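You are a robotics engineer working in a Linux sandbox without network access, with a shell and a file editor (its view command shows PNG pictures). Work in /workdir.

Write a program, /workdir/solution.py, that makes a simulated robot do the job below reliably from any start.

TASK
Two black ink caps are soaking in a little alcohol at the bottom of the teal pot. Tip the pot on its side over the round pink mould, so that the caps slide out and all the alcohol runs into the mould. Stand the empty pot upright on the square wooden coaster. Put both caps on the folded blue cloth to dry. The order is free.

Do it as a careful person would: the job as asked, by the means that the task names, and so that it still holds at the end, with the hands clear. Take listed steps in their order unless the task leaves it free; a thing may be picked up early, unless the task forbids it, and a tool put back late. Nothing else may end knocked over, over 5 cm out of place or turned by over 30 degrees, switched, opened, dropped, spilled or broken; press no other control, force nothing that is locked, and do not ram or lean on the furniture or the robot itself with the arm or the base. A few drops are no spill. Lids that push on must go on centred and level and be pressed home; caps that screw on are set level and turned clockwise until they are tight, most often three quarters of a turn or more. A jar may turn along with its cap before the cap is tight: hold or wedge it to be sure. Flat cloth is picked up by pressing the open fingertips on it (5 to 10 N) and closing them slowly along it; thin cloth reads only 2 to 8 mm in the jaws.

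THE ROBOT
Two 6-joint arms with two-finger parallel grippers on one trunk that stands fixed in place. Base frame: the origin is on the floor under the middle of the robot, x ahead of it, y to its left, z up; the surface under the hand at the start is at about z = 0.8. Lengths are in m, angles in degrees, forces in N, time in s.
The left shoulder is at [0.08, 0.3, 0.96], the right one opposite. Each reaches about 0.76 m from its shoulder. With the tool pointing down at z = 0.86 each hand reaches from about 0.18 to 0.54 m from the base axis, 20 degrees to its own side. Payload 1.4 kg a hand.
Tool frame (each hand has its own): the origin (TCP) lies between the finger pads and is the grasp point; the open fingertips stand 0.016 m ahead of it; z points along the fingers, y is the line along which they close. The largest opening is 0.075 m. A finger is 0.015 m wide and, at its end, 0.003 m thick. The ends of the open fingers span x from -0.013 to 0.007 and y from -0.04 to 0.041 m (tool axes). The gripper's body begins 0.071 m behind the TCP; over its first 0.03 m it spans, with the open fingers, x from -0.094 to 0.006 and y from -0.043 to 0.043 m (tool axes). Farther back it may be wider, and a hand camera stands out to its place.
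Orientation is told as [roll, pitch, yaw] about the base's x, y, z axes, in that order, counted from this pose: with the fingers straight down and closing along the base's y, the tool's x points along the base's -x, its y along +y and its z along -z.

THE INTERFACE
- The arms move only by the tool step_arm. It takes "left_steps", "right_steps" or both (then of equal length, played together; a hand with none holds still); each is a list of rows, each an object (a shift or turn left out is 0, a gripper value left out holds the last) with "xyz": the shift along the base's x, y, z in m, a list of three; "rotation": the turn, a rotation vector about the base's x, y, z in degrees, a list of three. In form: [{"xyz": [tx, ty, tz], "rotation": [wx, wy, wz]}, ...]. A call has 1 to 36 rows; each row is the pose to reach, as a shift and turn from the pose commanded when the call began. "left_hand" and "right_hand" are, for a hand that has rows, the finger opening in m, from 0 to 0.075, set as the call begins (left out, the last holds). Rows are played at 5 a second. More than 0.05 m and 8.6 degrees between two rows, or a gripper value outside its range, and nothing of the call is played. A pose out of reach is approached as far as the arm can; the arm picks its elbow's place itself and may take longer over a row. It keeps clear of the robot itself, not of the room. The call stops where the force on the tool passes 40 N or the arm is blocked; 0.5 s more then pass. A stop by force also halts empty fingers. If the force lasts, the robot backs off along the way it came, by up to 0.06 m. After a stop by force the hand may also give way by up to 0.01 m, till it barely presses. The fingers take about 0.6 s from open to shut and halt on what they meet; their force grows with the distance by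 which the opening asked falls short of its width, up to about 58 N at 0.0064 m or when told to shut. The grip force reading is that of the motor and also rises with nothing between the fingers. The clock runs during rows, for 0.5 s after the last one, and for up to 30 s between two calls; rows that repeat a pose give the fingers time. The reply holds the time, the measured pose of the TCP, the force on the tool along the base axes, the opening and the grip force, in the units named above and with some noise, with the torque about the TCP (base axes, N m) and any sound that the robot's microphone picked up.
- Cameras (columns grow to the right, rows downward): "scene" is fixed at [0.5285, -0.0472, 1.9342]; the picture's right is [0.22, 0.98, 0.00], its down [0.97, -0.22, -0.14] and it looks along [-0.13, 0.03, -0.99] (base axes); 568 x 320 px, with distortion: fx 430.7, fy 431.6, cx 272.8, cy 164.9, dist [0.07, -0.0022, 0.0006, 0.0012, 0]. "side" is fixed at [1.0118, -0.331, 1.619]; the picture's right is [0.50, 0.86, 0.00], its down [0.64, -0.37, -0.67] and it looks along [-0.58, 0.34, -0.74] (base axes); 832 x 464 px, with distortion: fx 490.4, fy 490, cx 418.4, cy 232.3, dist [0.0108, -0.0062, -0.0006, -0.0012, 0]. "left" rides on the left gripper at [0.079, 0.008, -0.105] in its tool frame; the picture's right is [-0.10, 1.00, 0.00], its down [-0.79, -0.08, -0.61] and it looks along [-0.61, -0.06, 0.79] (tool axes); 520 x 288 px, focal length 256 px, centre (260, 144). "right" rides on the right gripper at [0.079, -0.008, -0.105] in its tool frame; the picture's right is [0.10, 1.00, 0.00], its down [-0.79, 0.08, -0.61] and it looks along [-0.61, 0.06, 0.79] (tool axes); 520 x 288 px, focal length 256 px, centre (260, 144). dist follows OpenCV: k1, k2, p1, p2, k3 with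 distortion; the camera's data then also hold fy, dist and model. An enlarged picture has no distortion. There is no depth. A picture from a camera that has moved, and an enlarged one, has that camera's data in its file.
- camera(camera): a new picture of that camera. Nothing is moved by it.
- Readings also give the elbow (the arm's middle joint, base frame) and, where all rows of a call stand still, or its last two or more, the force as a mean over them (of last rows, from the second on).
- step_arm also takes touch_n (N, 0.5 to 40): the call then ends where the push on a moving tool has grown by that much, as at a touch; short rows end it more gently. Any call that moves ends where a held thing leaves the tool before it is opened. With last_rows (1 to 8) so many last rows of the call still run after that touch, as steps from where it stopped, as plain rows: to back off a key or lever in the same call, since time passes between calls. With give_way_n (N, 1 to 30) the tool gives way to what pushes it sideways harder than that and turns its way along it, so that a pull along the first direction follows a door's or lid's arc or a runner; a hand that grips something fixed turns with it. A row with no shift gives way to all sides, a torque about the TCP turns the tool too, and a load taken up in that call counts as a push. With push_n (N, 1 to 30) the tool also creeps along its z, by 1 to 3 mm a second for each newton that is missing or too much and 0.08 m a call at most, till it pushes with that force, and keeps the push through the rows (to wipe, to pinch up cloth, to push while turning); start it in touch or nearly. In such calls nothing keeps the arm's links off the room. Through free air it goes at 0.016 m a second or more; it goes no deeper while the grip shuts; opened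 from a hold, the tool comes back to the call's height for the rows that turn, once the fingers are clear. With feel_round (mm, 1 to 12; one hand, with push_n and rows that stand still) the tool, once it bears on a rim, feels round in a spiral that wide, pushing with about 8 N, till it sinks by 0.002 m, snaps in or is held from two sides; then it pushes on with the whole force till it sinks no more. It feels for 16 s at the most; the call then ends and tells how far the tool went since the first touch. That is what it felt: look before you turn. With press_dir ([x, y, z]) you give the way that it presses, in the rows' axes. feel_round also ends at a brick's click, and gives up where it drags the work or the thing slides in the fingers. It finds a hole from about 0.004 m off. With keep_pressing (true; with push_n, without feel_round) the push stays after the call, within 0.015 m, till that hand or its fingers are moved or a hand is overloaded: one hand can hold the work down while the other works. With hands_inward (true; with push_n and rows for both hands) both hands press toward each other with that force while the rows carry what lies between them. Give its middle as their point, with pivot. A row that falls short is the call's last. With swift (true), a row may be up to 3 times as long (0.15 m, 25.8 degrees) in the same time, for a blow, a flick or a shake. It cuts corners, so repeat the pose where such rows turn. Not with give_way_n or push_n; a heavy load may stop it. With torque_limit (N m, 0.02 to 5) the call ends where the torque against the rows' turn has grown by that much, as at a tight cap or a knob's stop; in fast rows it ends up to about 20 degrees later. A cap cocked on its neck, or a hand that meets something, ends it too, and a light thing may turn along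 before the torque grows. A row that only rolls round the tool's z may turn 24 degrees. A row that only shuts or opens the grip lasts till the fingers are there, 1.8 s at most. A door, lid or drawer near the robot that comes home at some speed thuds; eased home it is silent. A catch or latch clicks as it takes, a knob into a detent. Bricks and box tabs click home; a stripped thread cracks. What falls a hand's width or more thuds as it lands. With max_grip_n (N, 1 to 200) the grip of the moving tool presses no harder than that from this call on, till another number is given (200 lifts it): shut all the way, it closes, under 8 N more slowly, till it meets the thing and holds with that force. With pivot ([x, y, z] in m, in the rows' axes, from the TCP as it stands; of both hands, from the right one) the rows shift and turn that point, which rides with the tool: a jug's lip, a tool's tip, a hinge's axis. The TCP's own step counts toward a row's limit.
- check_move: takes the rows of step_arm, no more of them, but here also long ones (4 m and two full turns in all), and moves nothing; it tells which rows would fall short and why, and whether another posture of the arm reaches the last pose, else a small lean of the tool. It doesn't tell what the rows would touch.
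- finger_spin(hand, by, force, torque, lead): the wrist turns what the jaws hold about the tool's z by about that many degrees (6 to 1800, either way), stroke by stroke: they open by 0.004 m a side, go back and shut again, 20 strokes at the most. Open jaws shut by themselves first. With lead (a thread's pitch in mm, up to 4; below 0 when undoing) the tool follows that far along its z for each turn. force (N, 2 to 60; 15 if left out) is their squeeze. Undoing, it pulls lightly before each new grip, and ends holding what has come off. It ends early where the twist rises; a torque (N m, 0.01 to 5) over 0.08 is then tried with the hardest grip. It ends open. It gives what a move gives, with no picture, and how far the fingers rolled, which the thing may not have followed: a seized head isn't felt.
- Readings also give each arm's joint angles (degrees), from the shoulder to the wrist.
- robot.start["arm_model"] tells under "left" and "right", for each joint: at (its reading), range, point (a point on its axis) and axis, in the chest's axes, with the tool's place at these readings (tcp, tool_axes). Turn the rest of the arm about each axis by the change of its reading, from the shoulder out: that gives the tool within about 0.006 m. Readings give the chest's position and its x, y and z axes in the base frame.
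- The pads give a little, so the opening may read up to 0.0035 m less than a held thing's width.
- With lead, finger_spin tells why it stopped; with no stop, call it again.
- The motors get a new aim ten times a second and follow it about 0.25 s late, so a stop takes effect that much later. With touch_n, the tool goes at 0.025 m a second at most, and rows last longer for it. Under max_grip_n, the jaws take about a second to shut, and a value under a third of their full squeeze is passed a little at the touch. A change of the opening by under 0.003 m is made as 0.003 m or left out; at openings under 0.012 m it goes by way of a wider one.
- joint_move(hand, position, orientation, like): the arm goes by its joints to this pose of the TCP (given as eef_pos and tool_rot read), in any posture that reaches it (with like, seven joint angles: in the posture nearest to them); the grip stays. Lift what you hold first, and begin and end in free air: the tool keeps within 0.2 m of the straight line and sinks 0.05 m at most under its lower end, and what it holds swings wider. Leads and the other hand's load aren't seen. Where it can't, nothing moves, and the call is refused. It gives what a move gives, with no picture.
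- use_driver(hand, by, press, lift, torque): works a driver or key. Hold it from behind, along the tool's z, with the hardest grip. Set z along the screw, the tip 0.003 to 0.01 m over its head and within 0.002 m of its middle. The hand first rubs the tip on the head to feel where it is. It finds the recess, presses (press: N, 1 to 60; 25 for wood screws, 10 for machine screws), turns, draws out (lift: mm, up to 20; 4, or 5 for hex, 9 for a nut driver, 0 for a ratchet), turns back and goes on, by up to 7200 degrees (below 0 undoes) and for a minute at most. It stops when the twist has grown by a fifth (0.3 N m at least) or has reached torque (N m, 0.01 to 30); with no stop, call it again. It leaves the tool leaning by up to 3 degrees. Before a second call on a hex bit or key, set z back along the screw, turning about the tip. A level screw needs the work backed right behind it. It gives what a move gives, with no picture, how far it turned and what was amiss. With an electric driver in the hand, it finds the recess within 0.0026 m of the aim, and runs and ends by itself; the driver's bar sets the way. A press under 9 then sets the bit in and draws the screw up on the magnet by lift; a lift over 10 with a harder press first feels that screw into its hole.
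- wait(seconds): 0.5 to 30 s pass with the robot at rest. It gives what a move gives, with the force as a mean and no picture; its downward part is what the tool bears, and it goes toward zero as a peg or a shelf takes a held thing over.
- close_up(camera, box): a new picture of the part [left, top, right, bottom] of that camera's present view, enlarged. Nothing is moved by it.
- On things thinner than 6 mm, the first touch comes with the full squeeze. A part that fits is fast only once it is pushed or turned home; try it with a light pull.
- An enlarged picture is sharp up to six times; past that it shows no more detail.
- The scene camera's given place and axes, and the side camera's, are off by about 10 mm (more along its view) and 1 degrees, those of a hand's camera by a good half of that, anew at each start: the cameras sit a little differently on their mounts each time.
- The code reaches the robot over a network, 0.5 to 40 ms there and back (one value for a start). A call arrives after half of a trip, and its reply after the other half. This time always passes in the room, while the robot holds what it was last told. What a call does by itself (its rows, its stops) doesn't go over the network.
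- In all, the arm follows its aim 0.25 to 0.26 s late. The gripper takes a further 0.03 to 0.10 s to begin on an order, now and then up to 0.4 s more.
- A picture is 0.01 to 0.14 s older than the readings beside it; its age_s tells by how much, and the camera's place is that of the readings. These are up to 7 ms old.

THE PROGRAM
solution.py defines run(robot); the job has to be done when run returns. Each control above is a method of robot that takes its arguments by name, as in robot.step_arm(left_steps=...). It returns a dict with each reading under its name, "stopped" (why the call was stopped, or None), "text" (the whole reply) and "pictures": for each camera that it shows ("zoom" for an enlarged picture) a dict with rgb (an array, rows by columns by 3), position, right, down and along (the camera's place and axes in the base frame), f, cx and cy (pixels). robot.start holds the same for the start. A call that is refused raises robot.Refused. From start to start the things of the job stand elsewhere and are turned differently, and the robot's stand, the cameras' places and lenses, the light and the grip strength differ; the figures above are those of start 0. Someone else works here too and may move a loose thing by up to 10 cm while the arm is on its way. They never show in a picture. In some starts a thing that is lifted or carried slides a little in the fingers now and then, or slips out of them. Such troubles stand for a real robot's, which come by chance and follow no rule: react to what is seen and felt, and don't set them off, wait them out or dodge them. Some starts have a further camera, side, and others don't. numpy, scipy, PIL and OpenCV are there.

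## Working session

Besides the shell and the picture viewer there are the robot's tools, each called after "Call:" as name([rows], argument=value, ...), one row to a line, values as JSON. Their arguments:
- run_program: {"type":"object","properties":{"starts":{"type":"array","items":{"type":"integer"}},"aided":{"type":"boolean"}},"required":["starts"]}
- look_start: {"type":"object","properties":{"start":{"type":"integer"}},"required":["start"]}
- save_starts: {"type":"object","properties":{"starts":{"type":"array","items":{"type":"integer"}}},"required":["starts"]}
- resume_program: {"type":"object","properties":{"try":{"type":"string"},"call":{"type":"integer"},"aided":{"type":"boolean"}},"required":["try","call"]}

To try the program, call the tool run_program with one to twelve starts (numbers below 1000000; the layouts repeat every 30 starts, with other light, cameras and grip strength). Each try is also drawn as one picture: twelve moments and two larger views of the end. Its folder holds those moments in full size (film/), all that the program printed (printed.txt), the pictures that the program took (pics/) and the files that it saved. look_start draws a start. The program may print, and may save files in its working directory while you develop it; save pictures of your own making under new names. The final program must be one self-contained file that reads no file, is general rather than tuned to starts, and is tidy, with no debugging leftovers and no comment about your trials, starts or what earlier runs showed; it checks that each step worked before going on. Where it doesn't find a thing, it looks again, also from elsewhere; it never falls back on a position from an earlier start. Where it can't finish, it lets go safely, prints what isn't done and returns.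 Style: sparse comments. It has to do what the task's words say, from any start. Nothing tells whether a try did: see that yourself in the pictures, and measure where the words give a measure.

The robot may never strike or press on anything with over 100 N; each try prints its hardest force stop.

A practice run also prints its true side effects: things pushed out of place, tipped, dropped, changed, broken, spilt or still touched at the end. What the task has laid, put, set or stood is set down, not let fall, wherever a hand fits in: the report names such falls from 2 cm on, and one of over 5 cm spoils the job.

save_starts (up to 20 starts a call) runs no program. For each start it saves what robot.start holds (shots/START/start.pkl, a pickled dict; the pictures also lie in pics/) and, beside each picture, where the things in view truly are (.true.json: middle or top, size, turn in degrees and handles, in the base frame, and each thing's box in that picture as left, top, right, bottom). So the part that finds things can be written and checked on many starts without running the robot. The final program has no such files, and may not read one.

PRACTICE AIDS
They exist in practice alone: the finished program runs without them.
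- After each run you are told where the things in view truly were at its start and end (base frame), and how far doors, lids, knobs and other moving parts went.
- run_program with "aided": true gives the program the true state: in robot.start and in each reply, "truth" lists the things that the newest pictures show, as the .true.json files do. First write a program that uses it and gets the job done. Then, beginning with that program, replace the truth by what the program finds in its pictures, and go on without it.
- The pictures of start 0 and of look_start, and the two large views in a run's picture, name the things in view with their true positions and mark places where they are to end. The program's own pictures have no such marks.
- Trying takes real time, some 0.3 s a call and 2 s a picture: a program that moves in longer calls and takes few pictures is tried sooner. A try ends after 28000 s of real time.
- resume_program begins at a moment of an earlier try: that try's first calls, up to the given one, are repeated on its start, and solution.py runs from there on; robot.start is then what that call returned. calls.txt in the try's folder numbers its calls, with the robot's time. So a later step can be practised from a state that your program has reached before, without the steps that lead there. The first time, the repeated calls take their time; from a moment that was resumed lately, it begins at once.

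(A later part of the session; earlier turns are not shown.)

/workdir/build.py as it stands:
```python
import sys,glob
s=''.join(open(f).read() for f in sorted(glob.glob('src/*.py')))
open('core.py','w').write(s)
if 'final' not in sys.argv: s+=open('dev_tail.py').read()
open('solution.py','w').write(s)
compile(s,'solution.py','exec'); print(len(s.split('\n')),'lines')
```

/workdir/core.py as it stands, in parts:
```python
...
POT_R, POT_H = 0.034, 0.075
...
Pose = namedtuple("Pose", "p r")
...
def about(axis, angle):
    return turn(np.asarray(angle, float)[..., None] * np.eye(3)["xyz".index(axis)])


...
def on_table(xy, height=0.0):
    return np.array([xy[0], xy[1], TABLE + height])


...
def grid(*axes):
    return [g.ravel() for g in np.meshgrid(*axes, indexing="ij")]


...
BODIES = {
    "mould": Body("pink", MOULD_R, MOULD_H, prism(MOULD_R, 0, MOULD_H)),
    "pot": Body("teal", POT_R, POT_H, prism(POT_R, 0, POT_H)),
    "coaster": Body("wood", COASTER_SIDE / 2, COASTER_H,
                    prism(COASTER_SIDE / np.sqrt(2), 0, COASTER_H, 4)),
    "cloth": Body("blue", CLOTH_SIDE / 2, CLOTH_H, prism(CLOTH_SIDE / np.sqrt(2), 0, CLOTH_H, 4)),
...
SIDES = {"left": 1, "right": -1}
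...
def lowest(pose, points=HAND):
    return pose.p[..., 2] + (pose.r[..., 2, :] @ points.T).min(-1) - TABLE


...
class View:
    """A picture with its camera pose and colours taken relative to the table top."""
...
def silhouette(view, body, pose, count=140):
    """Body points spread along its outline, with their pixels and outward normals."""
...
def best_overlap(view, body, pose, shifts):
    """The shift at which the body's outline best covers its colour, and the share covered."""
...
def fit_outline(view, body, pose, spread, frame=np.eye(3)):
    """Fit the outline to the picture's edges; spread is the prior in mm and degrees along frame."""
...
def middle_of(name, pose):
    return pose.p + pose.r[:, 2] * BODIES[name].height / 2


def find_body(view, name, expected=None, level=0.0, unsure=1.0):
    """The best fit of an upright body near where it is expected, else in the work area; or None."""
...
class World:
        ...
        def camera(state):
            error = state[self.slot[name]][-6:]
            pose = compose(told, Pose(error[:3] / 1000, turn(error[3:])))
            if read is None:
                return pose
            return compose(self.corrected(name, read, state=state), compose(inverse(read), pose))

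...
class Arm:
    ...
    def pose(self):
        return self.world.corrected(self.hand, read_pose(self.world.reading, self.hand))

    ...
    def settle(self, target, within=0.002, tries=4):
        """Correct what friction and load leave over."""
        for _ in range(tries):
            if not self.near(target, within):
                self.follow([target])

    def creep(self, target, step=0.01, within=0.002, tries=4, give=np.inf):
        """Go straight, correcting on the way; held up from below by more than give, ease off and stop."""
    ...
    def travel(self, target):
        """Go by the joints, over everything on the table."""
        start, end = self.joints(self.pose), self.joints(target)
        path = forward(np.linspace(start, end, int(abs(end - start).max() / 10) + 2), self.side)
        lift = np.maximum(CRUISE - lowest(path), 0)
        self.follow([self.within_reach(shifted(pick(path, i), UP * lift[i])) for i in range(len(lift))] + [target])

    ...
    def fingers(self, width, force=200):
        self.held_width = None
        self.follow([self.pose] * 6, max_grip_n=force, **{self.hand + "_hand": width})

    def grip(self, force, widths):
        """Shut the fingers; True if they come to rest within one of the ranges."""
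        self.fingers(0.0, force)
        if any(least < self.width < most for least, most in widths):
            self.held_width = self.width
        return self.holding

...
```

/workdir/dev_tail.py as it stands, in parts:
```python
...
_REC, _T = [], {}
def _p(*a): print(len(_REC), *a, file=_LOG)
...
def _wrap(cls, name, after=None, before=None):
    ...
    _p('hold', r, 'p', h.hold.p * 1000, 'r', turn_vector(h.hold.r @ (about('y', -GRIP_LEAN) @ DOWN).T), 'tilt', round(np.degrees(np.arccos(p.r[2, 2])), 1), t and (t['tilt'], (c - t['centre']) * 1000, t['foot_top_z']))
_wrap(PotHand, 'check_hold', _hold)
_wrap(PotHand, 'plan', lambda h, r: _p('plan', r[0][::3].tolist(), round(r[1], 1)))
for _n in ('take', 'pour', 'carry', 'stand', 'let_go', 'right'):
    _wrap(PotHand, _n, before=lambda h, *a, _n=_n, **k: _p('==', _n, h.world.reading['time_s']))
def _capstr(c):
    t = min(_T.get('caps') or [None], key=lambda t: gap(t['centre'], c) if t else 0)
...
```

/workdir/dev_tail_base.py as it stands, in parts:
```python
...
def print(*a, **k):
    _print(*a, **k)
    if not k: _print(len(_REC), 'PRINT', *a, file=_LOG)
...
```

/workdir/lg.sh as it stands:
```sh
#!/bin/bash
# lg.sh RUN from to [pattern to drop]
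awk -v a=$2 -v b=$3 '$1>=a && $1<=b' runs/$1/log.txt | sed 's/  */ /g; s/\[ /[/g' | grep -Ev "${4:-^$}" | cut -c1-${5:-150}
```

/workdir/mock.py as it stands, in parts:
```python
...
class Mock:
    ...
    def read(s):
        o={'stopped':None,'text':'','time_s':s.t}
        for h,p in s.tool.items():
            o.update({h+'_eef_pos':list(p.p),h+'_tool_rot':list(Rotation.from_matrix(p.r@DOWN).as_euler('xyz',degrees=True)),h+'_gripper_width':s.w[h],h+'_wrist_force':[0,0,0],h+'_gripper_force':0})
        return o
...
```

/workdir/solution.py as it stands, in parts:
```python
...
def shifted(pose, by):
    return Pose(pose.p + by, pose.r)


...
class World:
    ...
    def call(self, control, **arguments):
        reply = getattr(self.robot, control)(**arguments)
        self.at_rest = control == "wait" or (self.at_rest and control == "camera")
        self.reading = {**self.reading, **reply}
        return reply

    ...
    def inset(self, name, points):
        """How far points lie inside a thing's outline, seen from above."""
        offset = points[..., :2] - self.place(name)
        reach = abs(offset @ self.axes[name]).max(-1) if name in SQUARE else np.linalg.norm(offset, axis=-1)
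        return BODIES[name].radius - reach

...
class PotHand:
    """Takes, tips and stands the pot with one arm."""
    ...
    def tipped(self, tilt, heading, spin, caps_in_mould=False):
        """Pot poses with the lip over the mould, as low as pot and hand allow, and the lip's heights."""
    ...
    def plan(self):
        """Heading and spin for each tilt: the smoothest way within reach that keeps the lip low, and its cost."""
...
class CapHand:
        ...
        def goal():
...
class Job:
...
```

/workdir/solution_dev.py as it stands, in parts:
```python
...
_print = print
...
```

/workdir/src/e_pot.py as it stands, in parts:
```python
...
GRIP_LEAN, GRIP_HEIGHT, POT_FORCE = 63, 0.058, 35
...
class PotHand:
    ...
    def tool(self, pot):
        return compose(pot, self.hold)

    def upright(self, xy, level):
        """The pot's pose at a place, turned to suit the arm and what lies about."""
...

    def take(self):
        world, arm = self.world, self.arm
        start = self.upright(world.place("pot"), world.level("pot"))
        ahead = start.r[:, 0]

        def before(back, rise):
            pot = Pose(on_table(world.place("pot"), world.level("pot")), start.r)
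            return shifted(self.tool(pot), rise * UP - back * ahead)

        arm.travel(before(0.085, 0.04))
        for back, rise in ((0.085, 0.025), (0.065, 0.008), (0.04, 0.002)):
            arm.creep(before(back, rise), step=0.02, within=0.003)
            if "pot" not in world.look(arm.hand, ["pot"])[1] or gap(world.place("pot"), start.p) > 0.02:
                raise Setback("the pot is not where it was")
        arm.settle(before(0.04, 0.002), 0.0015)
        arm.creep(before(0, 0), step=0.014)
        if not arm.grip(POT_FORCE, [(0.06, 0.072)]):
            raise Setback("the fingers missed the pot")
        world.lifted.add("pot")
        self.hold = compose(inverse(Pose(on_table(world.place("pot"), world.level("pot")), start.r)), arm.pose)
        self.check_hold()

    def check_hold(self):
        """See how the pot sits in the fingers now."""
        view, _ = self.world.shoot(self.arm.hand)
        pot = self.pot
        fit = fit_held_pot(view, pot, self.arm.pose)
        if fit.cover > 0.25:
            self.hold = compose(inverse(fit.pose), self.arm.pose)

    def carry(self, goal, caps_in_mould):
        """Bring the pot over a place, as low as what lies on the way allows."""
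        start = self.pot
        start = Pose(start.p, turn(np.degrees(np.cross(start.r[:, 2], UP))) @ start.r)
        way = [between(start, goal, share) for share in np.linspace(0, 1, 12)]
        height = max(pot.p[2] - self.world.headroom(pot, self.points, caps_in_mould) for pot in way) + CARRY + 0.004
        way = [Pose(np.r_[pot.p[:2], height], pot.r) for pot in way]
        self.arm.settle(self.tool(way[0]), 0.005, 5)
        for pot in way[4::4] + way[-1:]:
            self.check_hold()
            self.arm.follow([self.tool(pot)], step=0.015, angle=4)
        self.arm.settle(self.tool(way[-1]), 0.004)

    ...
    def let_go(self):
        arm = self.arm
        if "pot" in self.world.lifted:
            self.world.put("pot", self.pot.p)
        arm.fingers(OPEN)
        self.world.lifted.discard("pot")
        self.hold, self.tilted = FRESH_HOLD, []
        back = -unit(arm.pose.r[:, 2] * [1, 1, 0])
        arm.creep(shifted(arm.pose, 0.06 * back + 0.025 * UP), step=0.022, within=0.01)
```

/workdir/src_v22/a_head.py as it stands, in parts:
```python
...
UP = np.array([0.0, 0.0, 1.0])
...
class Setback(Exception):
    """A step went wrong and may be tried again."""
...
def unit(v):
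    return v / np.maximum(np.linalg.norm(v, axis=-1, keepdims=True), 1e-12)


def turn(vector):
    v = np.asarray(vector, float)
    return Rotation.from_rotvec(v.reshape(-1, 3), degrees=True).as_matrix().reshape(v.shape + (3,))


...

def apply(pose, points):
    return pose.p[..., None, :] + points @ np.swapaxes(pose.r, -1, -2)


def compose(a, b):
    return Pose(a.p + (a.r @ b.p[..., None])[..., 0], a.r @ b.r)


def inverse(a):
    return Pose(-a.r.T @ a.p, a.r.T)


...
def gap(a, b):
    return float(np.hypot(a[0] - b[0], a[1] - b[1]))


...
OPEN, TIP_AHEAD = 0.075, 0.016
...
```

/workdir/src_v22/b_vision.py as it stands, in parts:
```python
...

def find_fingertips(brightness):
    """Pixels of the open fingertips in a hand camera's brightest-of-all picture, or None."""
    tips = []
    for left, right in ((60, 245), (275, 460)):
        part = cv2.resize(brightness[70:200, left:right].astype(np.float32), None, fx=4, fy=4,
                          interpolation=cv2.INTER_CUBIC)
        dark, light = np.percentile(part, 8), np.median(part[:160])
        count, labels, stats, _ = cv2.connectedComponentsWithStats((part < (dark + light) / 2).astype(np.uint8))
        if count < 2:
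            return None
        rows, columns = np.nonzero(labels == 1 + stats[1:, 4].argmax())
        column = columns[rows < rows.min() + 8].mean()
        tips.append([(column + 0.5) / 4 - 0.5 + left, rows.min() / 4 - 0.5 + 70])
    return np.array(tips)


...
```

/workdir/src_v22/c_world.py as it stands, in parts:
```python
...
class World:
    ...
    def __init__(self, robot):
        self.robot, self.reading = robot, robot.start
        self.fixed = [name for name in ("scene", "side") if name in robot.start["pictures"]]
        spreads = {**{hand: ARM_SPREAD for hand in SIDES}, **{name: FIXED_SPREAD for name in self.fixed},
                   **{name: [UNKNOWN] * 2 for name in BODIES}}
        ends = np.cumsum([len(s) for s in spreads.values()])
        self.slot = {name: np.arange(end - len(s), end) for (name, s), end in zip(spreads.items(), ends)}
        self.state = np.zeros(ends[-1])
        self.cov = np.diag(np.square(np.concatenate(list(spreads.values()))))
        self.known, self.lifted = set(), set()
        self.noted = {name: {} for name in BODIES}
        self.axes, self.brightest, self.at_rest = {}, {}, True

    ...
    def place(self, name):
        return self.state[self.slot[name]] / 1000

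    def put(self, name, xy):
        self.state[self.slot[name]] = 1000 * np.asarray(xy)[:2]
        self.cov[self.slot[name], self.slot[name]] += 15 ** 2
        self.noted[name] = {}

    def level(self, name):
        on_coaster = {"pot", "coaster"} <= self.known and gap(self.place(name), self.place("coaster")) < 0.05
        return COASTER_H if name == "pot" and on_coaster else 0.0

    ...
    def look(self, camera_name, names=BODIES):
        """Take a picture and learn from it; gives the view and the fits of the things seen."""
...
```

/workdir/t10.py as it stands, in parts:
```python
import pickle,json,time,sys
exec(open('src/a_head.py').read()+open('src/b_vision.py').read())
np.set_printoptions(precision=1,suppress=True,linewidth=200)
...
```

View /workdir/pics/a.png

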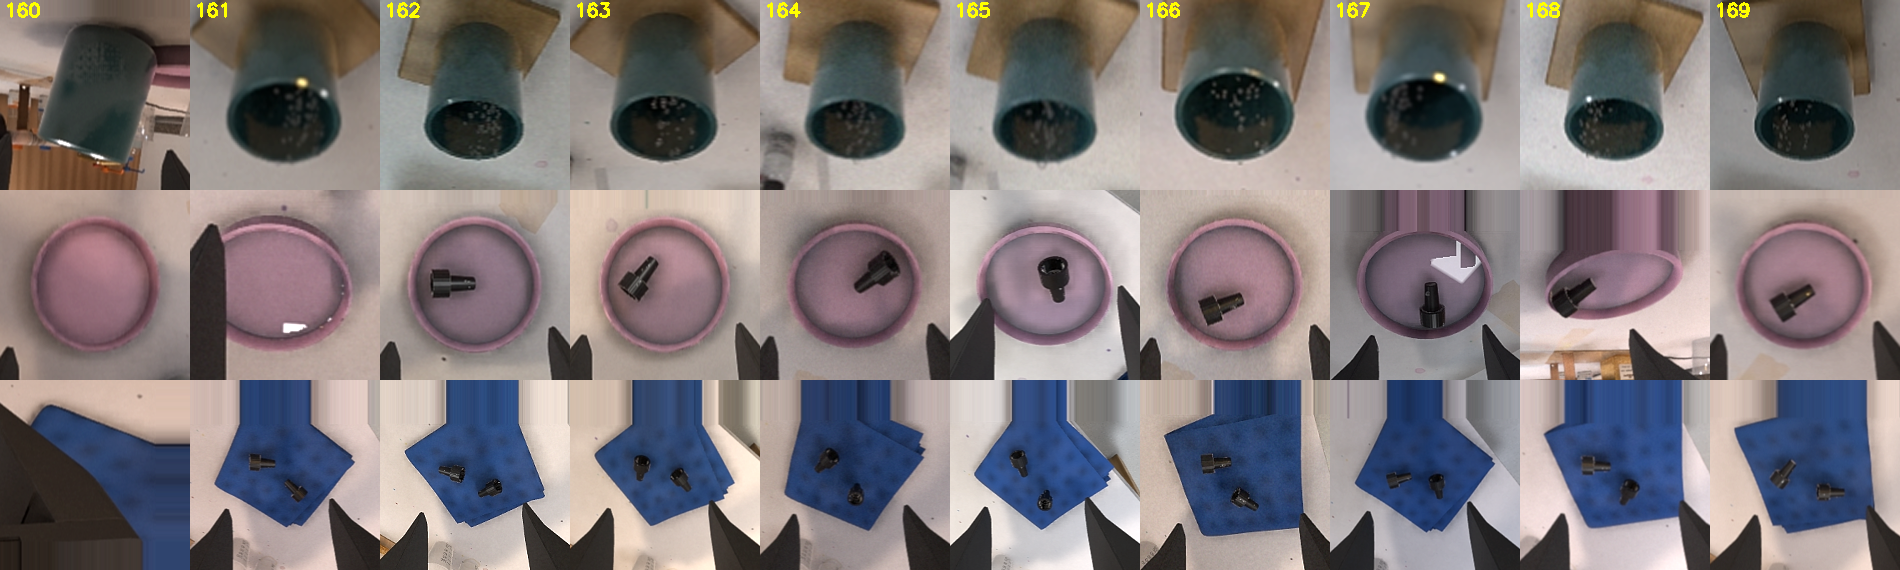

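View /workdir/pics/b.png

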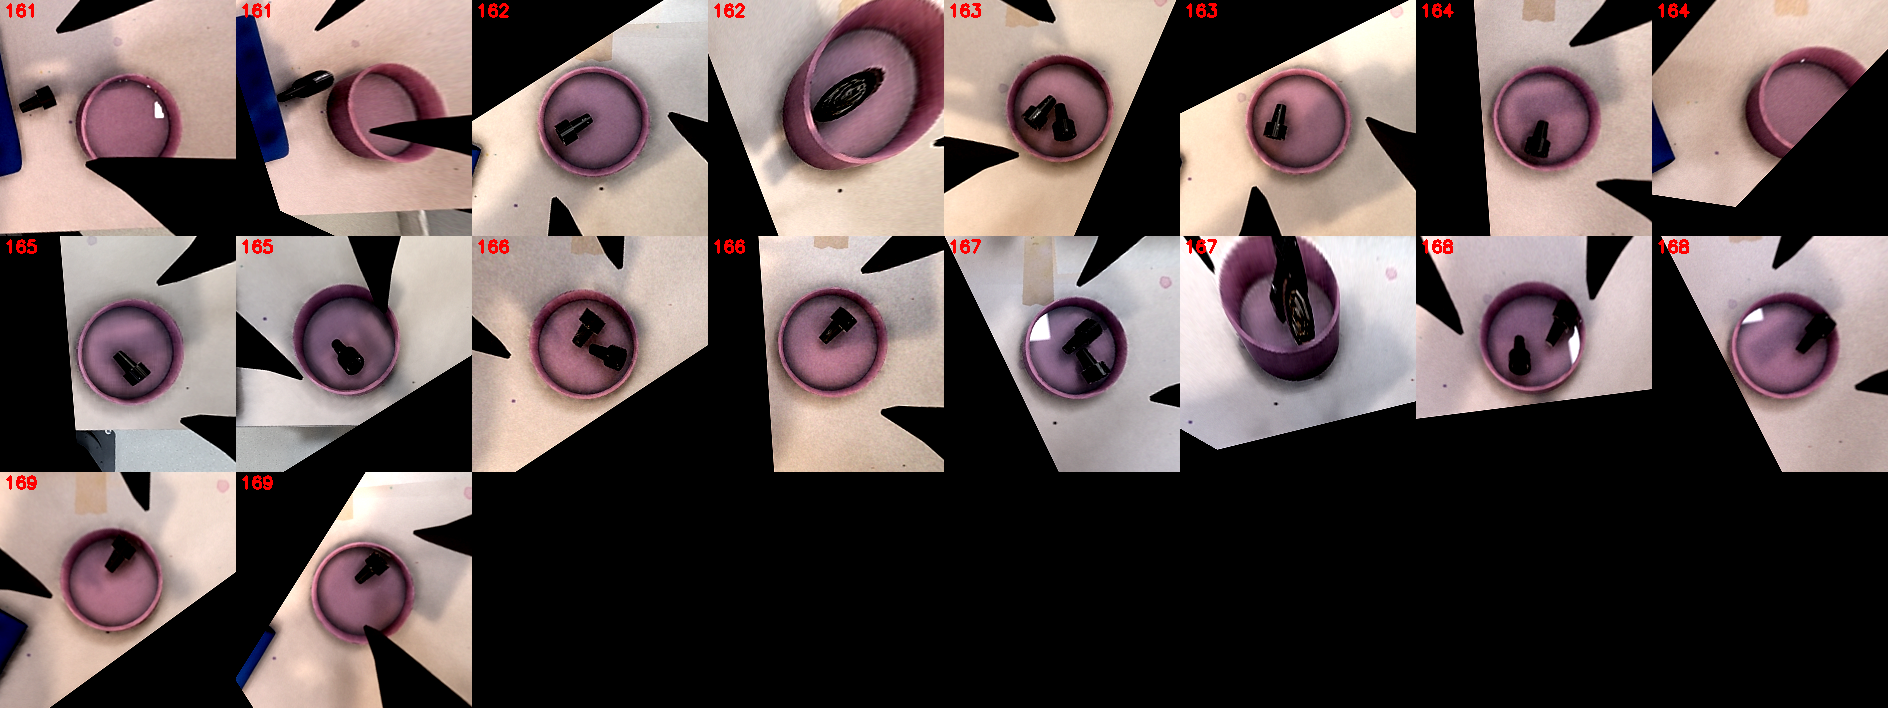

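```bash
cd /workdir && cat > t32.py <<'EOF'
import json,sys,cv2,time,numpy as np
from core import *
np.set_printoptions(precision=1,suppress=True)
def load(f):
    j=json.load(open(f[:-4]+'.json')); j['rgb']=cv2.imread(f)[...,::-1].copy()
    return View(j,Pose(np.array(j['position']),np.array([j['right'],j['down'],j['along']]).T))
def find_leaning_pot(view, expected):
    body = BODIES["pot"]
    x, y = grid(*[np.linspace(-0.04, 0.04, 17)] * 2)
    starts = [Pose(on_table(expected, POT_R * np.sin(np.radians(lean))), about("z", way) @ about("y", lean))
              for way, lean in zip(*grid(range(0, 360, 45), (10, 20)))]
    tries = sorted((best_overlap(view, body, pose, np.stack([x, y, 0 * x], 1)) for pose in starts), key=lambda t: -t[2])
    fits=[fit_outline(view, body, pose, [30, 30, 5, 8, 8, 1]) for pose, _, _ in tries[:4]]
    for f,t in zip(fits,tries): print('  ',round(t[2],2),round(f.cover,2),middle_of('pot',f.pose)*1000,np.degrees(f.pose.r[:2,2]),round(lowest(f.pose,body.points)*1000,1))
    return max(fits, key=lambda fit: fit.cover)
ims=[]
for n in sys.argv[1:]:
    v=load(f'runs/044_start160/pics/{n}.png'); t=time.time()
    print(n); f=find_leaning_pot(v,np.array([0.415,-0.035])); print(round(time.time()-t,2))
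    u=find_body(v,'pot',np.array([0.415,-0.035]),0,0.3); print('  upright',u and (round(u.cover,2),middle_of('pot',u.pose)*1000,np.degrees(u.pose.r[:2,2])))
    px=silhouette(v,BODIES['pot'],f.pose)[1]; c=px.mean(0); s=int((px.max(0)-px.min(0)).max()*1.4); k=300/s
    im=cv2.resize(cv2.getRectSubPix(v.rgb,(s,s),tuple(c)),(300,300),interpolation=cv2.INTER_CUBIC)
    for p in (px-c)*k+149.5: cv2.circle(im,tuple(np.round(p).astype(int)),1,(255,255,0),-1)
    ims.append(im)
cv2.imwrite('pics/a.png',np.hstack(ims)[...,::-1])
EOF
python3 t32.py 097_right 116_right 091_scene 092_side 063_right
```

```text
097_right
   0.7 0.45 [429.7 -43.2 838. ] [ 9.3 -8.8] -6.2
   0.67 0.43 [430.1 -43.3 839.6] [10.  -8.4] -4.7
   0.67 0.43 [430.  -43.5 840.2] [ 9.3 -8.9] -3.9
   0.64 0.4 [431.2 -44.1 845.3] [10.7 -8. ] 0.9
0.25
  upright (0.32, array([416.5, -49.5, 843.5]), array([-3.2, -1.5]))
116_right
   0.68 0.42 [427.5 -46.  838.1] [  5.  -13.1] -6.6
   0.67 0.43 [427.3 -46.  837.7] [  4.9 -13.2] -7.0
   0.67 0.39 [427.8 -46.  838.8] [  5.8 -12.5] -5.8
   0.65 0.42 [427.8 -46.1 839.1] [  5.9 -12.5] -5.5
0.24
  upright (0.34, array([438.4, -32.9, 833.5]), array([ 1.2, -0.2]))
091_scene
   0.89 0.66 [435.1 -40.7 835.9] [-11.1  -3.3] -7.7
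   0.85 0.76 [431.4 -47.1 835.6] [-5.5  6.8] -6.7
   0.73 0.71 [430.7 -37.5 841.3] [-6.3 -7.3] -1.4
   0.72 0.64 [441.6 -41.4 845.9] [-19.7  -2.3] -1.0
0.21
  upright (0.81, array([429.8, -40.4, 834.1]), array([-2.8, -3.2]))
092_side
   0.95 0.67 [408.9 -43.1 830.1] [  0.8 -14.9] -15.0
   0.93 0.72 [408.8 -42.1 830.2] [ 6.3 -4.2] -11.5
   0.9 0.66 [410.1 -40.3 833. ] [  1.  -16.3] -12.7
   0.89 0.61 [413.7 -33.4 839. ] [9.3 3.2] -3.8
0.33
  upright (0.7, array([408.4, -44.2, 828.3]), array([ 5.2, -0.4]))
063_right
   0.45 0.36 [522.9 -56.9 849.8] [-7.8 -4.6] 7.4
   0.39 0.21 [458.7 -92.2 837.6] [ -7.1 -12.7] -7.3
   0.37 0.49 [ 446.1 -100.5  824.7] [2.7 0.6] -14.4
   0.36 0.16 [491.9 -64.7 836.7] [-5.3 11.1] -7.2
0.25
  upright (0.36, array([473.7, -85.7, 832.8]), array([-0.1, -0.5]))
```

View /workdir/pics/a.png

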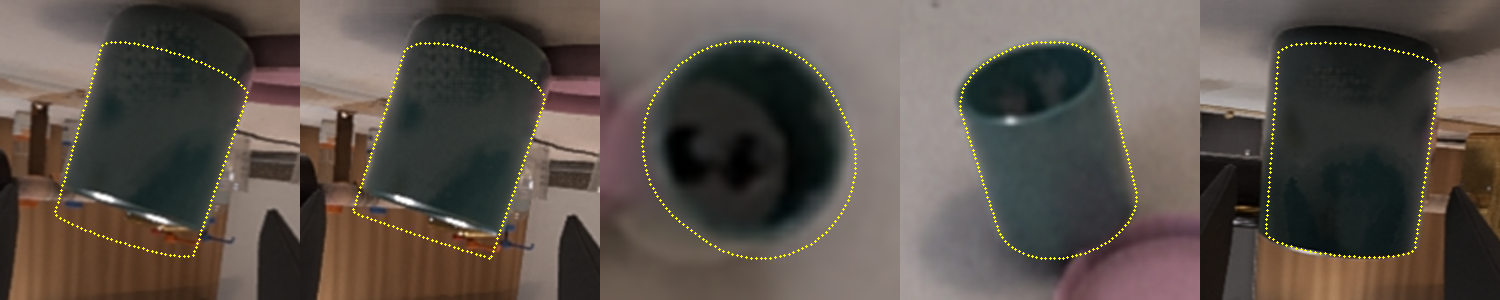

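```bash
cd /workdir && python3 - <<'EOF'
import re
p='src/b_vision.py'; s=open(p).read()
s=s.replace('''def find_fingertips(brightness):''','''def find_leaning_pot(view, expected):
    """The best fit of a pot with one edge of its base on the table and the other up on something; or None."""
    body = BODIES["pot"]
    x, y = grid(*[np.linspace(-0.04, 0.04, 17)] * 2)
    starts = [Pose(on_table(expected, POT_R * np.sin(np.radians(lean))), about("z", way) @ about("y", lean))
              for way, lean in zip(*grid(range(0, 360, 45), (10, 20)))]
    tries = sorted((best_overlap(view, body, pose, np.stack([x, y, 0 * x], 1)) for pose in starts), key=lambda t: -t[2])
    fits = [fit_outline(view, body, pose, [30, 30, 4, 8, 8, 1]) for pose, _, score in tries[:6] if score > 0.3]
    return max((fit for fit in fits if fit.cover > 0.35), key=lambda fit: fit.cover, default=None)


def find_fingertips(brightness):''')
open(p,'w').write(s)

p='src/c_world.py'; s=open(p).read()
s=s.replace('''        self.known, self.lifted = set(), set()
''','''        self.known, self.lifted, self.dropped = set(), set(), False
''')
open(p,'w').write(s)

p='src/e_pot.py'; s=open(p).read()
a=s.index('    def take(self):'); b=s.index('    def check_hold(self):')
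s=s[:a]+'''    def sight(self):
        """The pose of the standing pot; one that slipped from the fingers may lean on something."""
        world = self.world
        view, seen = world.look(self.arm.hand, ["pot"])
        leaning = find_leaning_pot(view, world.place("pot")) if world.dropped else None
        if leaning and (not seen or leaning.cover > seen["pot"].cover + 0.1):
            world.put("pot", middle_of("pot", leaning.pose))
            return leaning.pose
        if not seen:
            raise Setback("the pot is not to be seen where it was")
        return Pose(on_table(world.place("pot"), world.level("pot")), np.eye(3))

    def take(self):
        world, arm = self.world, self.arm
        pot = start = self.upright(world.place("pot"), world.level("pot"))
        ahead = start.r[:, 0]

        def before(back, rise):
            # The hand follows the pot's lean, but not where that would bring the wrist down.
            axis = pot.r[:, 2]
            r = leant(axis - min(axis @ ahead, 0) * ahead) @ start.r
            return Pose(self.tool(pot).p + rise * UP - back * ahead, r @ self.hold.r)

        arm.travel(before(0.085, 0.04))
        for back, rise in ((0.085, 0.025), (0.065, 0.008), (0.04, 0.002)):
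            arm.creep(before(back, rise), step=0.02, within=0.003)
            seen = self.sight()
            pot = Pose(seen.p, leant(seen.r[:, 2]) @ start.r)
            if gap(world.place("pot"), start.p) > 0.02:
                raise Setback("the pot is not where it was")
        arm.settle(before(0.04, 0.002), 0.0015)
        arm.creep(before(0, 0), step=0.014)
        if not arm.grip(POT_FORCE, [(0.06, 0.072)]):
            raise Setback("the fingers missed the pot")
        world.lifted.add("pot")
        self.hold = compose(inverse(pot), arm.pose)
        self.check_hold()

'''+s[b:]
s=s.replace('''        start = Pose(start.p, turn(np.degrees(np.cross(start.r[:, 2], UP))) @ start.r)
''','''        start = Pose(start.p, leant(start.r[:, 2]).T @ start.r)
''')
s=s.replace('''            self.world.put("pot", self.pot.p)
        arm.fingers(OPEN)''','''            self.world.put("pot", self.pot.p)
            self.world.dropped = not arm.holding
        arm.fingers(OPEN)''')
open(p,'w').write(s)

p='src/a_head.py'; s=open(p).read()
s=s.replace('''def apply(pose, points):''','''def leant(axis):
    """The least turn that takes the vertical to a nearby axis."""
    return turn(np.degrees(np.cross(UP, unit(axis))))


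def apply(pose, points):''')
open(p,'w').write(s)

p='dev_tail.py'; s=open(p).read()
if "'sight'" not in s:
    s=s.replace("_wrap(PotHand, 'check_hold', _hold)","""_wrap(PotHand, 'check_hold', _hold)
def _sight(h, r):
    t = _T.get('tool pot'); c = middle_of('pot', r)
    _p('sight', c * 1000, 'lean', np.degrees(r.r[:2, 2]), 'low', round(lowest(r, BODIES['pot'].points) * 1000, 1), t and (t['tilt'], (c - t['centre']) * 1000))
_wrap(PotHand, 'sight', _sight)""")
open(p,'w').write(s)
EOF
python3 build.py; tail -12 dev_tail.py
```

```text
1550 lines
def print(*a, **k):
    _print(*a, **k)
    if not k: _print(len(_REC), 'PRINT', *a, file=_LOG)
_run = run
def run(robot):
    t0 = _time.process_time()
    try:
        _run(_R(robot))
    except Exception:
        _p(_tb.format_exc()); print(_tb.format_exc()[-300:])
    _p('cpu', _time.process_time() - t0)
    _pk.dump((robot.start, _REC), open('rec.pkl', 'wb'))
```

Call:
run_program(starts=[160], aided=true)

```text
start 160: the program ran to its end; ended at 389 s after 252 calls; force stops 0; side effects: none; picture: runs/045_start160/film.png
truly, at the start (base frame, m): tool pot middle [0.43, -0.1, 0.837], turned -90.0 degrees; coaster mould middle [0.414, 0.043, 0.807], turned -176.0 degrees; wooden coaster middle [0.436, -0.278, 0.806], turned -41.0 degrees; ink bottle cap middle [0.43, -0.113, 0.821], turned -90.0 degrees; folded cleaning cloth middle [0.406, 0.297, 0.81], turned -159.0 degrees; ink bottle cap middle [0.43, -0.087, 0.821], turned -90.0 degrees; mixing cup middle [0.565, 0.32, 0.833], turned -94.0 degrees; ink bottle cap middle [0.565, -0.396, 0.873], turned -86.0 degrees; white ink bottle middle [0.565, -0.396, 0.843], turned -86.0 degrees; mixing cup middle [0.575, 0.405, 0.833],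 turned -108.0 degrees; ink bottle cap middle [0.561, -0.451, 0.873], turned -71.0 degrees; teal ink bottle middle [0.561, -0.451, 0.843], turned -71.0 degrees; ink bottle cap middle [0.561, -0.508, 0.873], turned -70.0 degrees; blue ink bottle middle [0.561, -0.508, 0.843], turned -70.0 degrees; red ink bottle middle [0.647, -0.423, 0.843], turned -89.0 degrees; ink bottle cap middle [0.646, -0.479, 0.873], turned -69.0 degrees
truly, at the end (base frame, m): tool pot middle [0.443, -0.276, 0.849], turned -121.0 degrees; coaster mould middle [0.414, 0.043, 0.807], turned -176.0 degrees; wooden coaster middle [0.436, -0.278, 0.806], turned -41.0 degrees; ink bottle cap middle [0.396, 0.262, 0.829], turned 78.0 degrees; folded cleaning cloth middle [0.406, 0.297, 0.81], turned -159.0 degrees; ink bottle cap middle [0.41, 0.314, 0.829], turned 81.0 degrees; ink bottle cap middle [0.561, -0.451, 0.873], turned -71.0 degrees; ink bottle cap middle [0.561, -0.508, 0.873], turned -70.0 degrees; mixing cup middle [0.575, 0.405, 0.833], turned -108.0 degrees; ink bottle cap middle [0.565, -0.396, 0.873], turned -86.0 degrees; teal ink bottle middle [0.561, -0.451, 0.843], turned -71.0 degrees; mixing cup middle [0.565, 0.32, 0.833], turned -94.0 degrees; blue ink bottle middle [0.561, -0.508, 0.843], turned -70.0 degrees; ink bottle cap middle [0.563, -0.569, 0.873], turned -89.0 degrees; white ink bottle middle [0.565, -0.396, 0.843], turned -86.0 degrees; sponge middle [0.57, 0.56, 0.816]
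truly, parts that move: drive socket turns from 0 (shut) to 360 (open) degrees: 0 at the start, 0 to 0 on the way, 0 at the end; turner switch turns from -12 (shut) to 12 (open) degrees: -12 at the start, -12 to -12 on the way, -12 at the end
Done.
```

```bash
cd /workdir && ls runs/*/rec.pkl | wc -l; cat > t33.py <<'EOF'
import glob,pickle,sys,numpy as np
from multiprocessing import Pool
from core import *
np.set_printoptions(precision=1,suppress=True)
def one(f):
    out=[]
    try: start,rec=pickle.load(open(f,'rb'))
    except Exception: return out
    for i,(n,k,o) in enumerate(rec):
        if n=='camera' and k['camera'] in SIDES and '_cam' in o and o.get('_args',((),))[0]==('pot',):
            t=[t for t in o.get('truth') or [] if t['name']=='tool pot']
            v=View(o['pictures'][k['camera']],Pose(*o['_cam']))
            if not t: continue
            c=np.array(t[0]['centre'])
            u=find_body(v,'pot',c[:2],0,0.2); l=find_leaning_pot(v,c[:2])
            d=(middle_of('pot',l.pose)-middle_of('pot',u.pose))@np.column_stack([v.camera.r[:,0],np.cross(UP,v.camera.r[:,0]),UP])*1000 if u and l else np.zeros(3)
            out.append((f,i,u.cover if u else 0,l.cover if l else 0,np.degrees(np.arccos(l.pose.r[2,2])) if l else 0,*d))
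    return out
if __name__=='__main__':
    fs=sorted(glob.glob('runs/*/rec.pkl'))[-70:]
    R=sum(Pool(6).map(one,fs),[])
    A=np.array([r[2:] for r in R]); print(len(A))
    print('pct',np.percentile(abs(A),[5,50,90,99],axis=0).round(2).tolist())
    for r in R:
        if r[3]>r[2]+0.1: print(r[0],r[1],np.round(r[2:],2).tolist())
EOF
nproc; timeout 550 python3 t33.py
```

```text
52
2
198
pct [[0.0, 0.51, 0.87, 0.0, 0.0, 0.0], [0.69, 0.69, 2.7, 0.18, 0.27, 0.59], [0.77, 0.76, 7.94, 0.74, 1.91, 2.34], [0.82, 0.79, 21.12, 1.95, 6.28, 11.65]]
runs/010_start0/rec.pkl 404 [0.35, 0.53, 0.88, 2.31, 5.83, 13.06]
runs/010_start0/rec.pkl 407 [0.0, 0.51, 21.11, 0.0, 0.0, 0.0]
runs/010_start0/rec.pkl 414 [0.0, 0.51, 3.24, 0.0, 0.0, 0.0]
runs/010_start0/rec.pkl 447 [0.0, 0.52, 21.61, 0.0, 0.0, 0.0]
runs/010_start0/rec.pkl 454 [0.0, 0.57, 1.25, 0.0, 0.0, 0.0]
runs/010_start0/rec.pkl 483 [0.33, 0.56, 1.74, 0.77, -10.09, 7.33]
runs/010_start0/rec.pkl 486 [0.0, 0.5, 1.3, 0.0, 0.0, 0.0]
runs/010_start0/rec.pkl 493 [0.0, 0.52, 2.58, 0.0, 0.0, 0.0]
runs/010_start0/rec.pkl 532 [0.0, 0.53, 2.76, 0.0, 0.0, 0.0]
runs/010_start0/rec.pkl 562 [0.33, 0.59, 1.59, 1.02, -0.9, 10.94]
runs/010_start0/rec.pkl 565 [0.0, 0.54, 1.78, 0.0, 0.0, 0.0]
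runs/010_start0/rec.pkl 602 [0.32, 0.56, 1.37, 0.67, 0.24, 7.45]
runs/010_start0/rec.pkl 605 [0.0, 0.53, 1.72, 0.0, 0.0, 0.0]
runs/010_start0/rec.pkl 643 [0.31, 0.54, 7.44, 1.6, 0.82, 13.99]
runs/010_start0/rec.pkl 682 [0.34, 0.54, 5.69, 0.72, 0.3, 7.66]
runs/010_start0/rec.pkl 721 [0.34, 0.56, 4.28, 1.95, -4.73, 10.08]
runs/010_start0/rec.pkl 724 [0.31, 0.54, 19.27, 0.88, 0.04, 8.45]
runs/010_start0/rec.pkl 731 [0.0, 0.51, 3.65, 0.0, 0.0, 0.0]
runs/010_start0/rec.pkl 761 [0.35, 0.54, 2.5, 2.08, -3.49, 11.61]
runs/010_start0/rec.pkl 764 [0.34, 0.56, 19.97, 0.71, -0.74, 5.67]
runs/010_start0/rec.pkl 771 [0.0, 0.52, 1.18, 0.0, 0.0, 0.0]
runs/012_start13/rec.pkl 44 [0.54, 0.66, 2.81, -0.02, 0.05, 0.53]
runs/012_start18/rec.pkl 37 [0.65, 0.76, 6.96, -0.22, -0.13, 1.66]
```

```bash
cd /workdir && python3 - <<'EOF'
p='src/c_world.py'; s=open(p).read()
s=s.replace("self.known, self.lifted, self.dropped = set(), set(), False","self.known, self.lifted = set(), set()")
open(p,'w').write(s)
p='src/e_pot.py'; s=open(p).read()
s=s.replace("            self.world.dropped = not arm.holding\n","")
s=s.replace(' if world.dropped else None','').replace('seen["pot"].cover + 0.1)','seen["pot"].cover + 0.15)')
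open(p,'w').write(s)
EOF
python3 build.py
```

```text
1549 lines
```

Call:
resume_program(try="044_start160", call=72, aided=true)

```text
start 160: the program ran to its end; ended at 568 s after 270 calls; force stops 0; side effects: none; picture: runs/046_start160/film.png
truly, at the start (base frame, m): tool pot middle [0.43, -0.1, 0.837], turned -90.0 degrees; coaster mould middle [0.414, 0.043, 0.807], turned -176.0 degrees; wooden coaster middle [0.436, -0.278, 0.806], turned -41.0 degrees; ink bottle cap middle [0.43, -0.113, 0.821], turned -90.0 degrees; folded cleaning cloth middle [0.406, 0.297, 0.81], turned -159.0 degrees; ink bottle cap middle [0.43, -0.087, 0.821], turned -90.0 degrees; mixing cup middle [0.565, 0.32, 0.833], turned -94.0 degrees; ink bottle cap middle [0.565, -0.396, 0.873], turned -86.0 degrees; white ink bottle middle [0.565, -0.396, 0.843], turned -86.0 degrees; mixing cup middle [0.575, 0.405, 0.833], turned -108.0 degrees; ink bottle cap middle [0.561, -0.451, 0.873], turned -71.0 degrees; teal ink bottle middle [0.561, -0.451, 0.843], turned -71.0 degrees; ink bottle cap middle [0.561, -0.508, 0.873], turned -70.0 degrees; blue ink bottle middle [0.561, -0.508, 0.843], turned -70.0 degrees; red ink bottle middle [0.647, -0.423, 0.843], turned -89.0 degrees; ink bottle cap middle [0.646, -0.479, 0.873], turned -69.0 degrees
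truly, at the end (base frame, m): tool pot middle [0.435, -0.284, 0.849], turned -140.0 degrees; coaster mould middle [0.413, 0.047, 0.807], turned -176.0 degrees; wooden coaster middle [0.436, -0.278, 0.806], turned -41.0 degrees; ink bottle cap middle [0.41, 0.316, 0.837], turned -17.0 degrees; folded cleaning cloth middle [0.406, 0.297, 0.81], turned -159.0 degrees; ink bottle cap middle [0.419, 0.263, 0.829], turned 107.0 degrees; ink bottle cap middle [0.561, -0.451, 0.873], turned -71.0 degrees; ink bottle cap middle [0.561, -0.508, 0.873], turned -70.0 degrees; mixing cup middle [0.575, 0.405, 0.833], turned -108.0 degrees; ink bottle cap middle [0.565, -0.396, 0.873], turned -86.0 degrees; teal ink bottle middle [0.561, -0.451, 0.843], turned -71.0 degrees; mixing cup middle [0.565, 0.32, 0.833], turned -94.0 degrees; blue ink bottle middle [0.561, -0.508, 0.843], turned -70.0 degrees; ink bottle cap middle [0.563, -0.569, 0.873], turned -89.0 degrees; white ink bottle middle [0.565, -0.396, 0.843], turned -86.0 degrees; sponge middle [0.57, 0.56, 0.816]
truly, parts that move: drive socket turns from 0 (shut) to 360 (open) degrees: 0 at the start, 0 to 0 on the way, 0 at the end; turner switch turns from -12 (shut) to 12 (open) degrees: -12 at the start, -12 to -12 on the way, -12 at the end
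Done.
```

```bash
cd /workdir && ./lg.sh 046_start160 0 125 'look s|tips' 170 | sed -n 8,75p
```

```text
15 look left mould:0.77[-10.6 0.1] pot:0.41[-6. -6.]
17 mv l 9 [282.8 448.9 983.4] err [2.8 -1.1 3.4] 1.4 q [34 8 95 77 -1 3] w 75.0 F [3.2, 1.2, 1.2]
18 mv r 10 [363.6 -3.3 956.5] err [-0.2 0.1 4. ] 0.6 q [44 36 62 72 2 -6] w 75.0 F [-4.2, -4.0, -1.7]
21 look right cloth:0.36[2.9 -0.6] mould:0.74[-5.1 0.6] pot:0.43[1.1 -4.2]
22 mv r 10 [400.1 -0.9 952.5] err [1.9 2.3 -4.8] 0.6 q [27 36 71 66 26 71] w 75.0 F [2.5, 1.9, 0.2]
25 look right mould:0.81[-1.3 4.9]
26 mv r 17 [361.1 40. 962. ] err [-0.7 -1.2 4.8] 1.5 q [62 36 70 67 -26 -71] w 75.0 F [-0.5, -1.9, 1.3]
29 look right cloth:0.34[5.2 6.1] mould:0.66[-1.2 4.1]
30 plan [[0.0, 60.0, -30.0], [42.0, 65.0, -20.0], [72.0, 66.25, -5.0], [93.0, 70.0, 0.0], [115.0, 70.0, 0.0], [127.0, 70.0, 0.0]] 22.1
30 plan [[0.0, 125.0, -15.0], [42.0, 130.0, -15.0], [72.0, 141.25, -10.0], [93.0, 150.0, 0.0], [115.0, 150.0, 0.0], [127.0, 150.0, 0.0]] 22.4
31 mv l 13 [277.9 451.3 1018.6] err [-2.1 1.3 -1.4] 0.6 q [45 -10 105 79 -29 109] w 75.0 F [0.1, 0.1, -0.5]
32 == take 196.8
33 mv r 12 [359.6 -86.1 896.9] err [1.2 0.8 -1.1] 1.4 q [36 -6 154 -31 0 -1] w 75.0 F [0.1, 0.6, 2.5]
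34 mv r 1 [357.2 -86.1 882.4] err [-1.2 0.8 -0.6] 0.4 q [36 -2 156 -36 0 0] w 75.0 F [-1.5, -0.4, 2.0]
36 look right 
36 sight [428.5 -28.8 842.9] lean [6.4 -13.2] low -2.1 (14, array([8.5, 11.2, -1.1]))
37 mv r 1 [365.1 -81.2 874.2] err [-2.4 -2.6 -2.4] 0.9 q [33 2 154 -38 6 5] w 75.0 F [-2.8, -0.8, 2.0]
38 mv r 1 [377.2 -71. 870.1] err [-0.7 0.2 -0.6] 0.2 q [30 8 152 -43 12 10] w 75.0 F [-3.1, -1.0, 1.9]
40 surprise pot 29 False 0.45 [-3.3 -1.9 2.7 8.6 4.6]
40 look right 
40 sight [425.5 -30.9 843. ] lean [-2.9 -19.2] low -3.8 (14, array([5.5, 9.1, -1. ]))
41 mv r 1 [392.9 -60.7 865. ] err [0.9 -0. 0.6] 0.5 q [30 12 148 -43 12 10] w 75.0 F [-1.1, -1.4, 1.5]
43 surprise pot 66 False 0.49 [-0.3 3.2 4.4 13.5 4.1]
43 look right 
43 sight [424.8 -28.7 843. ] lean [2.5 -16.3] low -2.7 (14, array([5.8, 11.3, -1. ]))
44 mv r 1 [393.9 -57.9 865.6] err [0.8 -0.3 0.9] 0.5 q [30 13 147 -43 11 10] w 75.0 F [-2.2, -1.5, 1.4]
45 mv r 1 [406. -48.8 867.3] err [1.5 1.2 2.6] 0.7 q [31 15 144 -43 11 11] w 75.0 F [-2.0, -1.5, 0.8]
46 mv r 1 [414.5 -43.1 862.3] err [-0.6 -1. -1.4] 0.3 q [31 17 141 -42 11 11] w 75.0 F [-2.5, -1.8, 1.3]
47 mv r 1 [426.4 -34.7 864.2] err [0.8 -0.5 1.6] 0.4 q [31 19 138 -41 11 11] w 75.0 F [-1.3, -1.5, 1.0]
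48 mv r 6 [426.5 -33.6 864.2] err [0.1 1.1 -0.1] 0.4 q [31 19 138 -41 11 12] w 66.4 F [-0.5, -1.4, 0.5]
48 grip True 66.4 32.5
50 hold None p [2.6 -0.4 58.5] r [-0.4 7.1 -0.8] tilt 17.1 (14, array([3.1, 11.3, -0.1]), [0.798, 0.89])
50 == pour 223.5
50 plan [[0.0, 140.0, -30.0], [42.0, 145.0, -20.0], [72.0, 146.25, -5.0], [93.0, 150.0, 0.0], [115.0, 150.0, 0.0], [127.0, 150.0, 0.0]] 31.0
50 == carry 223.5
51 mv r 1 [419.6 -20.2 874.9] err [-4.1 -3.3 -13.6] 2.2 q [39 16 127 -18 -4 3] w 66.4 F [0.2, -0.4, -3.7]
52 mv r 1 [417.7 -21.6 875.9] err [-5.9 -4.7 -12.5] 2.9 q [39 16 127 -16 -4 2] w 66.4 F [0.3, 0.4, -5.8]
53 mv r 1 [424.1 -16.9 888.1] err [0.5 0. -0.4] 0.7 q [39 15 126 -17 -4 2] w 66.4 F [0.6, 0.9, -4.5]
55 hold None p [1.6 -1.4 57.6] r [0.6 6.9 -0.6] tilt 1.1 (4, array([3.9, 12. , 2.1]), [0.826, 0.906])
56 mv r 1 [435.2 -1.1 898.1] err [0.2 2.4 10.5] 2.6 q [31 19 119 -12 27 -15] w 66.4 F [-6.0, -3.4, -2.3]
58 hold None p [0.2 -0.4 57.6] r [0.2 6. -0.6] tilt 2.4 (2, array([3.5, 11.5, 2.1]), [0.837, 0.914])
59 mv r 1 [447.8 10.9 890.6] err [2.8 1.3 3. ] 0.6 q [27 32 97 15 48 -45] w 66.4 F [-4.9, -1.0, -1.6]
61 hold None p [2.5 -0.7 57.3] r [0.3 7.8 -0.5] tilt 2.6 (3, array([1.2, 8.3, 4.8]), [0.826, 0.907])
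62 mv r 1 [456.7 21.5 890.2] err [3.5 -0.8 2.8] 0.3 q [27 51 61 60 55 -78] w 66.4 F [-7.9, -2.0, -2.4]
63 mv r 1 [455.1 22.6 883.9] err [2. 0.3 -3.5] 0.4 q [27 51 62 58 55 -78] w 66.4 F [4.0, 0.1, -1.8]
64 mv r 1 [454.5 22.8 880. ] err [1.4 0.4 -3.3] 0.4 q [27 50 65 55 55 -77] w 66.4 F [6.6, 0.6, -1.8]
66 hold None p [1.9 -0.2 57.9] r [-0.1 6.6 -0.5] tilt 1.0 (4, array([-1. , 8.5, 6.7]), [0.813, 0.894])
67 look left mould:0.74[0.7 6.6]
69 mv r 1 [451.4 22.3 879.9] err [-1.6 0.2 -3.9] 0.9 q [27 50 65 55 55 -77] w 66.4 F [6.2, 0.9, -1.8]
70 mv r 1 [452.1 22.1 882.3] err [-1. 0. -1.6] 0.5 q [27 49 65 55 56 -77] w 66.4 F [6.3, 1.4, -3.1]
71 mv r 1 [455.4 22.1 889.5] err [-2.2 -0.7 -0.5] 1.8 q [30 48 62 60 44 -85] w 66.4 F [1.2, -0.2, -4.0]
72 mv r 1 [459.5 23.7 896. ] err [0.5 0.6 4. ] 1.0 q [34 45 62 60 29 -89] w 66.4 F [5.3, 3.5, -0.8]
74 hold None p [-0.2 -0.3 59. ] r [-0.3 3.6 -0.4] tilt 32.3 (33, array([-1.6, 8.8, 2.6]), [0.82, 0.93])
75 look left mould:0.90[0.8 6.6]
77 mv r 1 [456.1 22.9 883.1] err [-2.3 0.2 -1.1] 0.8 q [37 45 65 58 20 -93] w 66.4 F [5.3, 2.7, -3.5]
78 mv r 1 [456. 26.3 882.3] err [0.2 1.8 7.8] 1.2 q [42 44 66 57 8 -95] w 66.4 F [2.5, 1.8, -1.9]
80 hold None p [1.5 -1.3 58.8] r [0.7 5. -0.3] tilt 52.9 (54, array([-0.9, 6.7, 2.2]), [0.809, 0.928])
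81 look left mould:0.90[0.9 6.6]
83 mv r 1 [457. 25.2 876.2] err [0.8 -0.7 3.1] 0.8 q [42 46 65 57 6 -94] w 66.4 F [-4.2, -4.3, -3.1]
84 mv r 1 [452.3 29. 867.6] err [-0.9 1.1 0.2] 0.6 q [46 48 64 58 -4 -93] w 66.4 F [-4.7, -4.6, -3.2]
85 mv r 4 [444.4 41. 857.5] err [1.7 2.6 -0.7] 1.5 q [56 56 63 58 -34 -95] w 66.4 F [-0.2, -0.2, -1.3]
86 mv r 1 [440.2 40.9 859.9] err [2.1 -0.2 -0.2] 0.4 q [59 58 64 57 -44 -91] w 66.4 F [-1.8, -3.1, -1.1]
88 hold None p [1. -1. 59.] r [0.6 6.3 -0.2] tilt 100.6 (102, array([1.8, 5.5, 1.8]), [0.809, 0.918])
89 mv r 1 [433.5 42.3 860.3] err [0.3 -1.3 -1.1] 0.1 q [61 61 64 57 -53 -88] w 66.4 F [-0.9, -2.5, -0.3]
90 mv r 1 [430.5 44.6 864.8] err [-0. -0.6 -2.1] 0.2 q [62 63 62 59 -58 -85] w 66.4 F [-1.0, -5.0, -0.8]
92 hold None p [1.1 -1.3 59.3] r [1. 5.7 -0.2] tilt 115.5 (116, array([2.5, 5.1, 2.2]), [0.814, 0.933])
93 mv r 1 [428.4 45.6 872.4] err [0.2 -1.1 -0.3] 0.3 q [62 64 61 61 -61 -83] w 66.4 F [-2.0, -6.0, -0.9]
94 mv r 1 [426.8 49.2 879.6] err [0.7 1.2 0.7] 0.1 q [63 66 58 63 -66 -81] w 66.4 F [-0.3, -6.0, -0.5]
```

```bash
cd /workdir && cat > exp_drop.py <<'EOF'

# experiment: open the fingers at a chosen moment of a carry
_X = {'n': 0, 'done': False}
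def _drop(h):
    _X['done'] = True
    _p('DROP', _X['case'], h.pot.p * 1000); _print('test drop', _X['case'])
    h.arm.world.call('step_arm', **{h.arm.hand + '_steps': [{'xyz': [0, 0, 0]}] * 3, h.arm.hand + '_hand': 0.075})
    h.arm.held_width = None
    raise Setback('test drop')
_carry = PotHand.carry
def _carry2(h, goal, caps):
    _X['n'] += 1
    c = _X.setdefault('case', _CASES[int(abs(h.world.robot.start['left_eef_pos'][1]) * 1e4) % len(_CASES)])
    if not _X['done']:
        if _X['n'] == 1 and c == 0:
            _carry(h, goal, caps); _drop(h)
        if _X['n'] == 1 and c == 1:
            _carry(h, goal, caps); s = h.plan()[0]; h.arm.settle(h.tool(h.tipped(*s[1])[0]), 0.004, 2); _drop(h)
        if _X['n'] == 2 and c == 2:
            _drop(h)
        if _X['n'] == 2 and c == 3:
            w = h.world; d = unit(w.place('mould') - goal.p[:2]); s = np.linspace(0.04, 0.1, 61)
            s = s[np.argmin(abs(w.inset('coaster', goal.p[:2] + np.outer(s, d)) + 0.012))]
            _carry(h, shifted(goal, np.r_[s * d, 0]), caps); _drop(h)
    return _carry(h, goal, caps)
PotHand.carry = _carry2
_ns = Job.next_step
Job.next_step = lambda j: (None if j.stood and _X['done'] else _ns(j))
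EOF
python3 build.py; (echo; echo "_CASES = [0, 1, 2, 3]"; cat exp_drop.py) >> solution.py
```

```text
1549 lines
```

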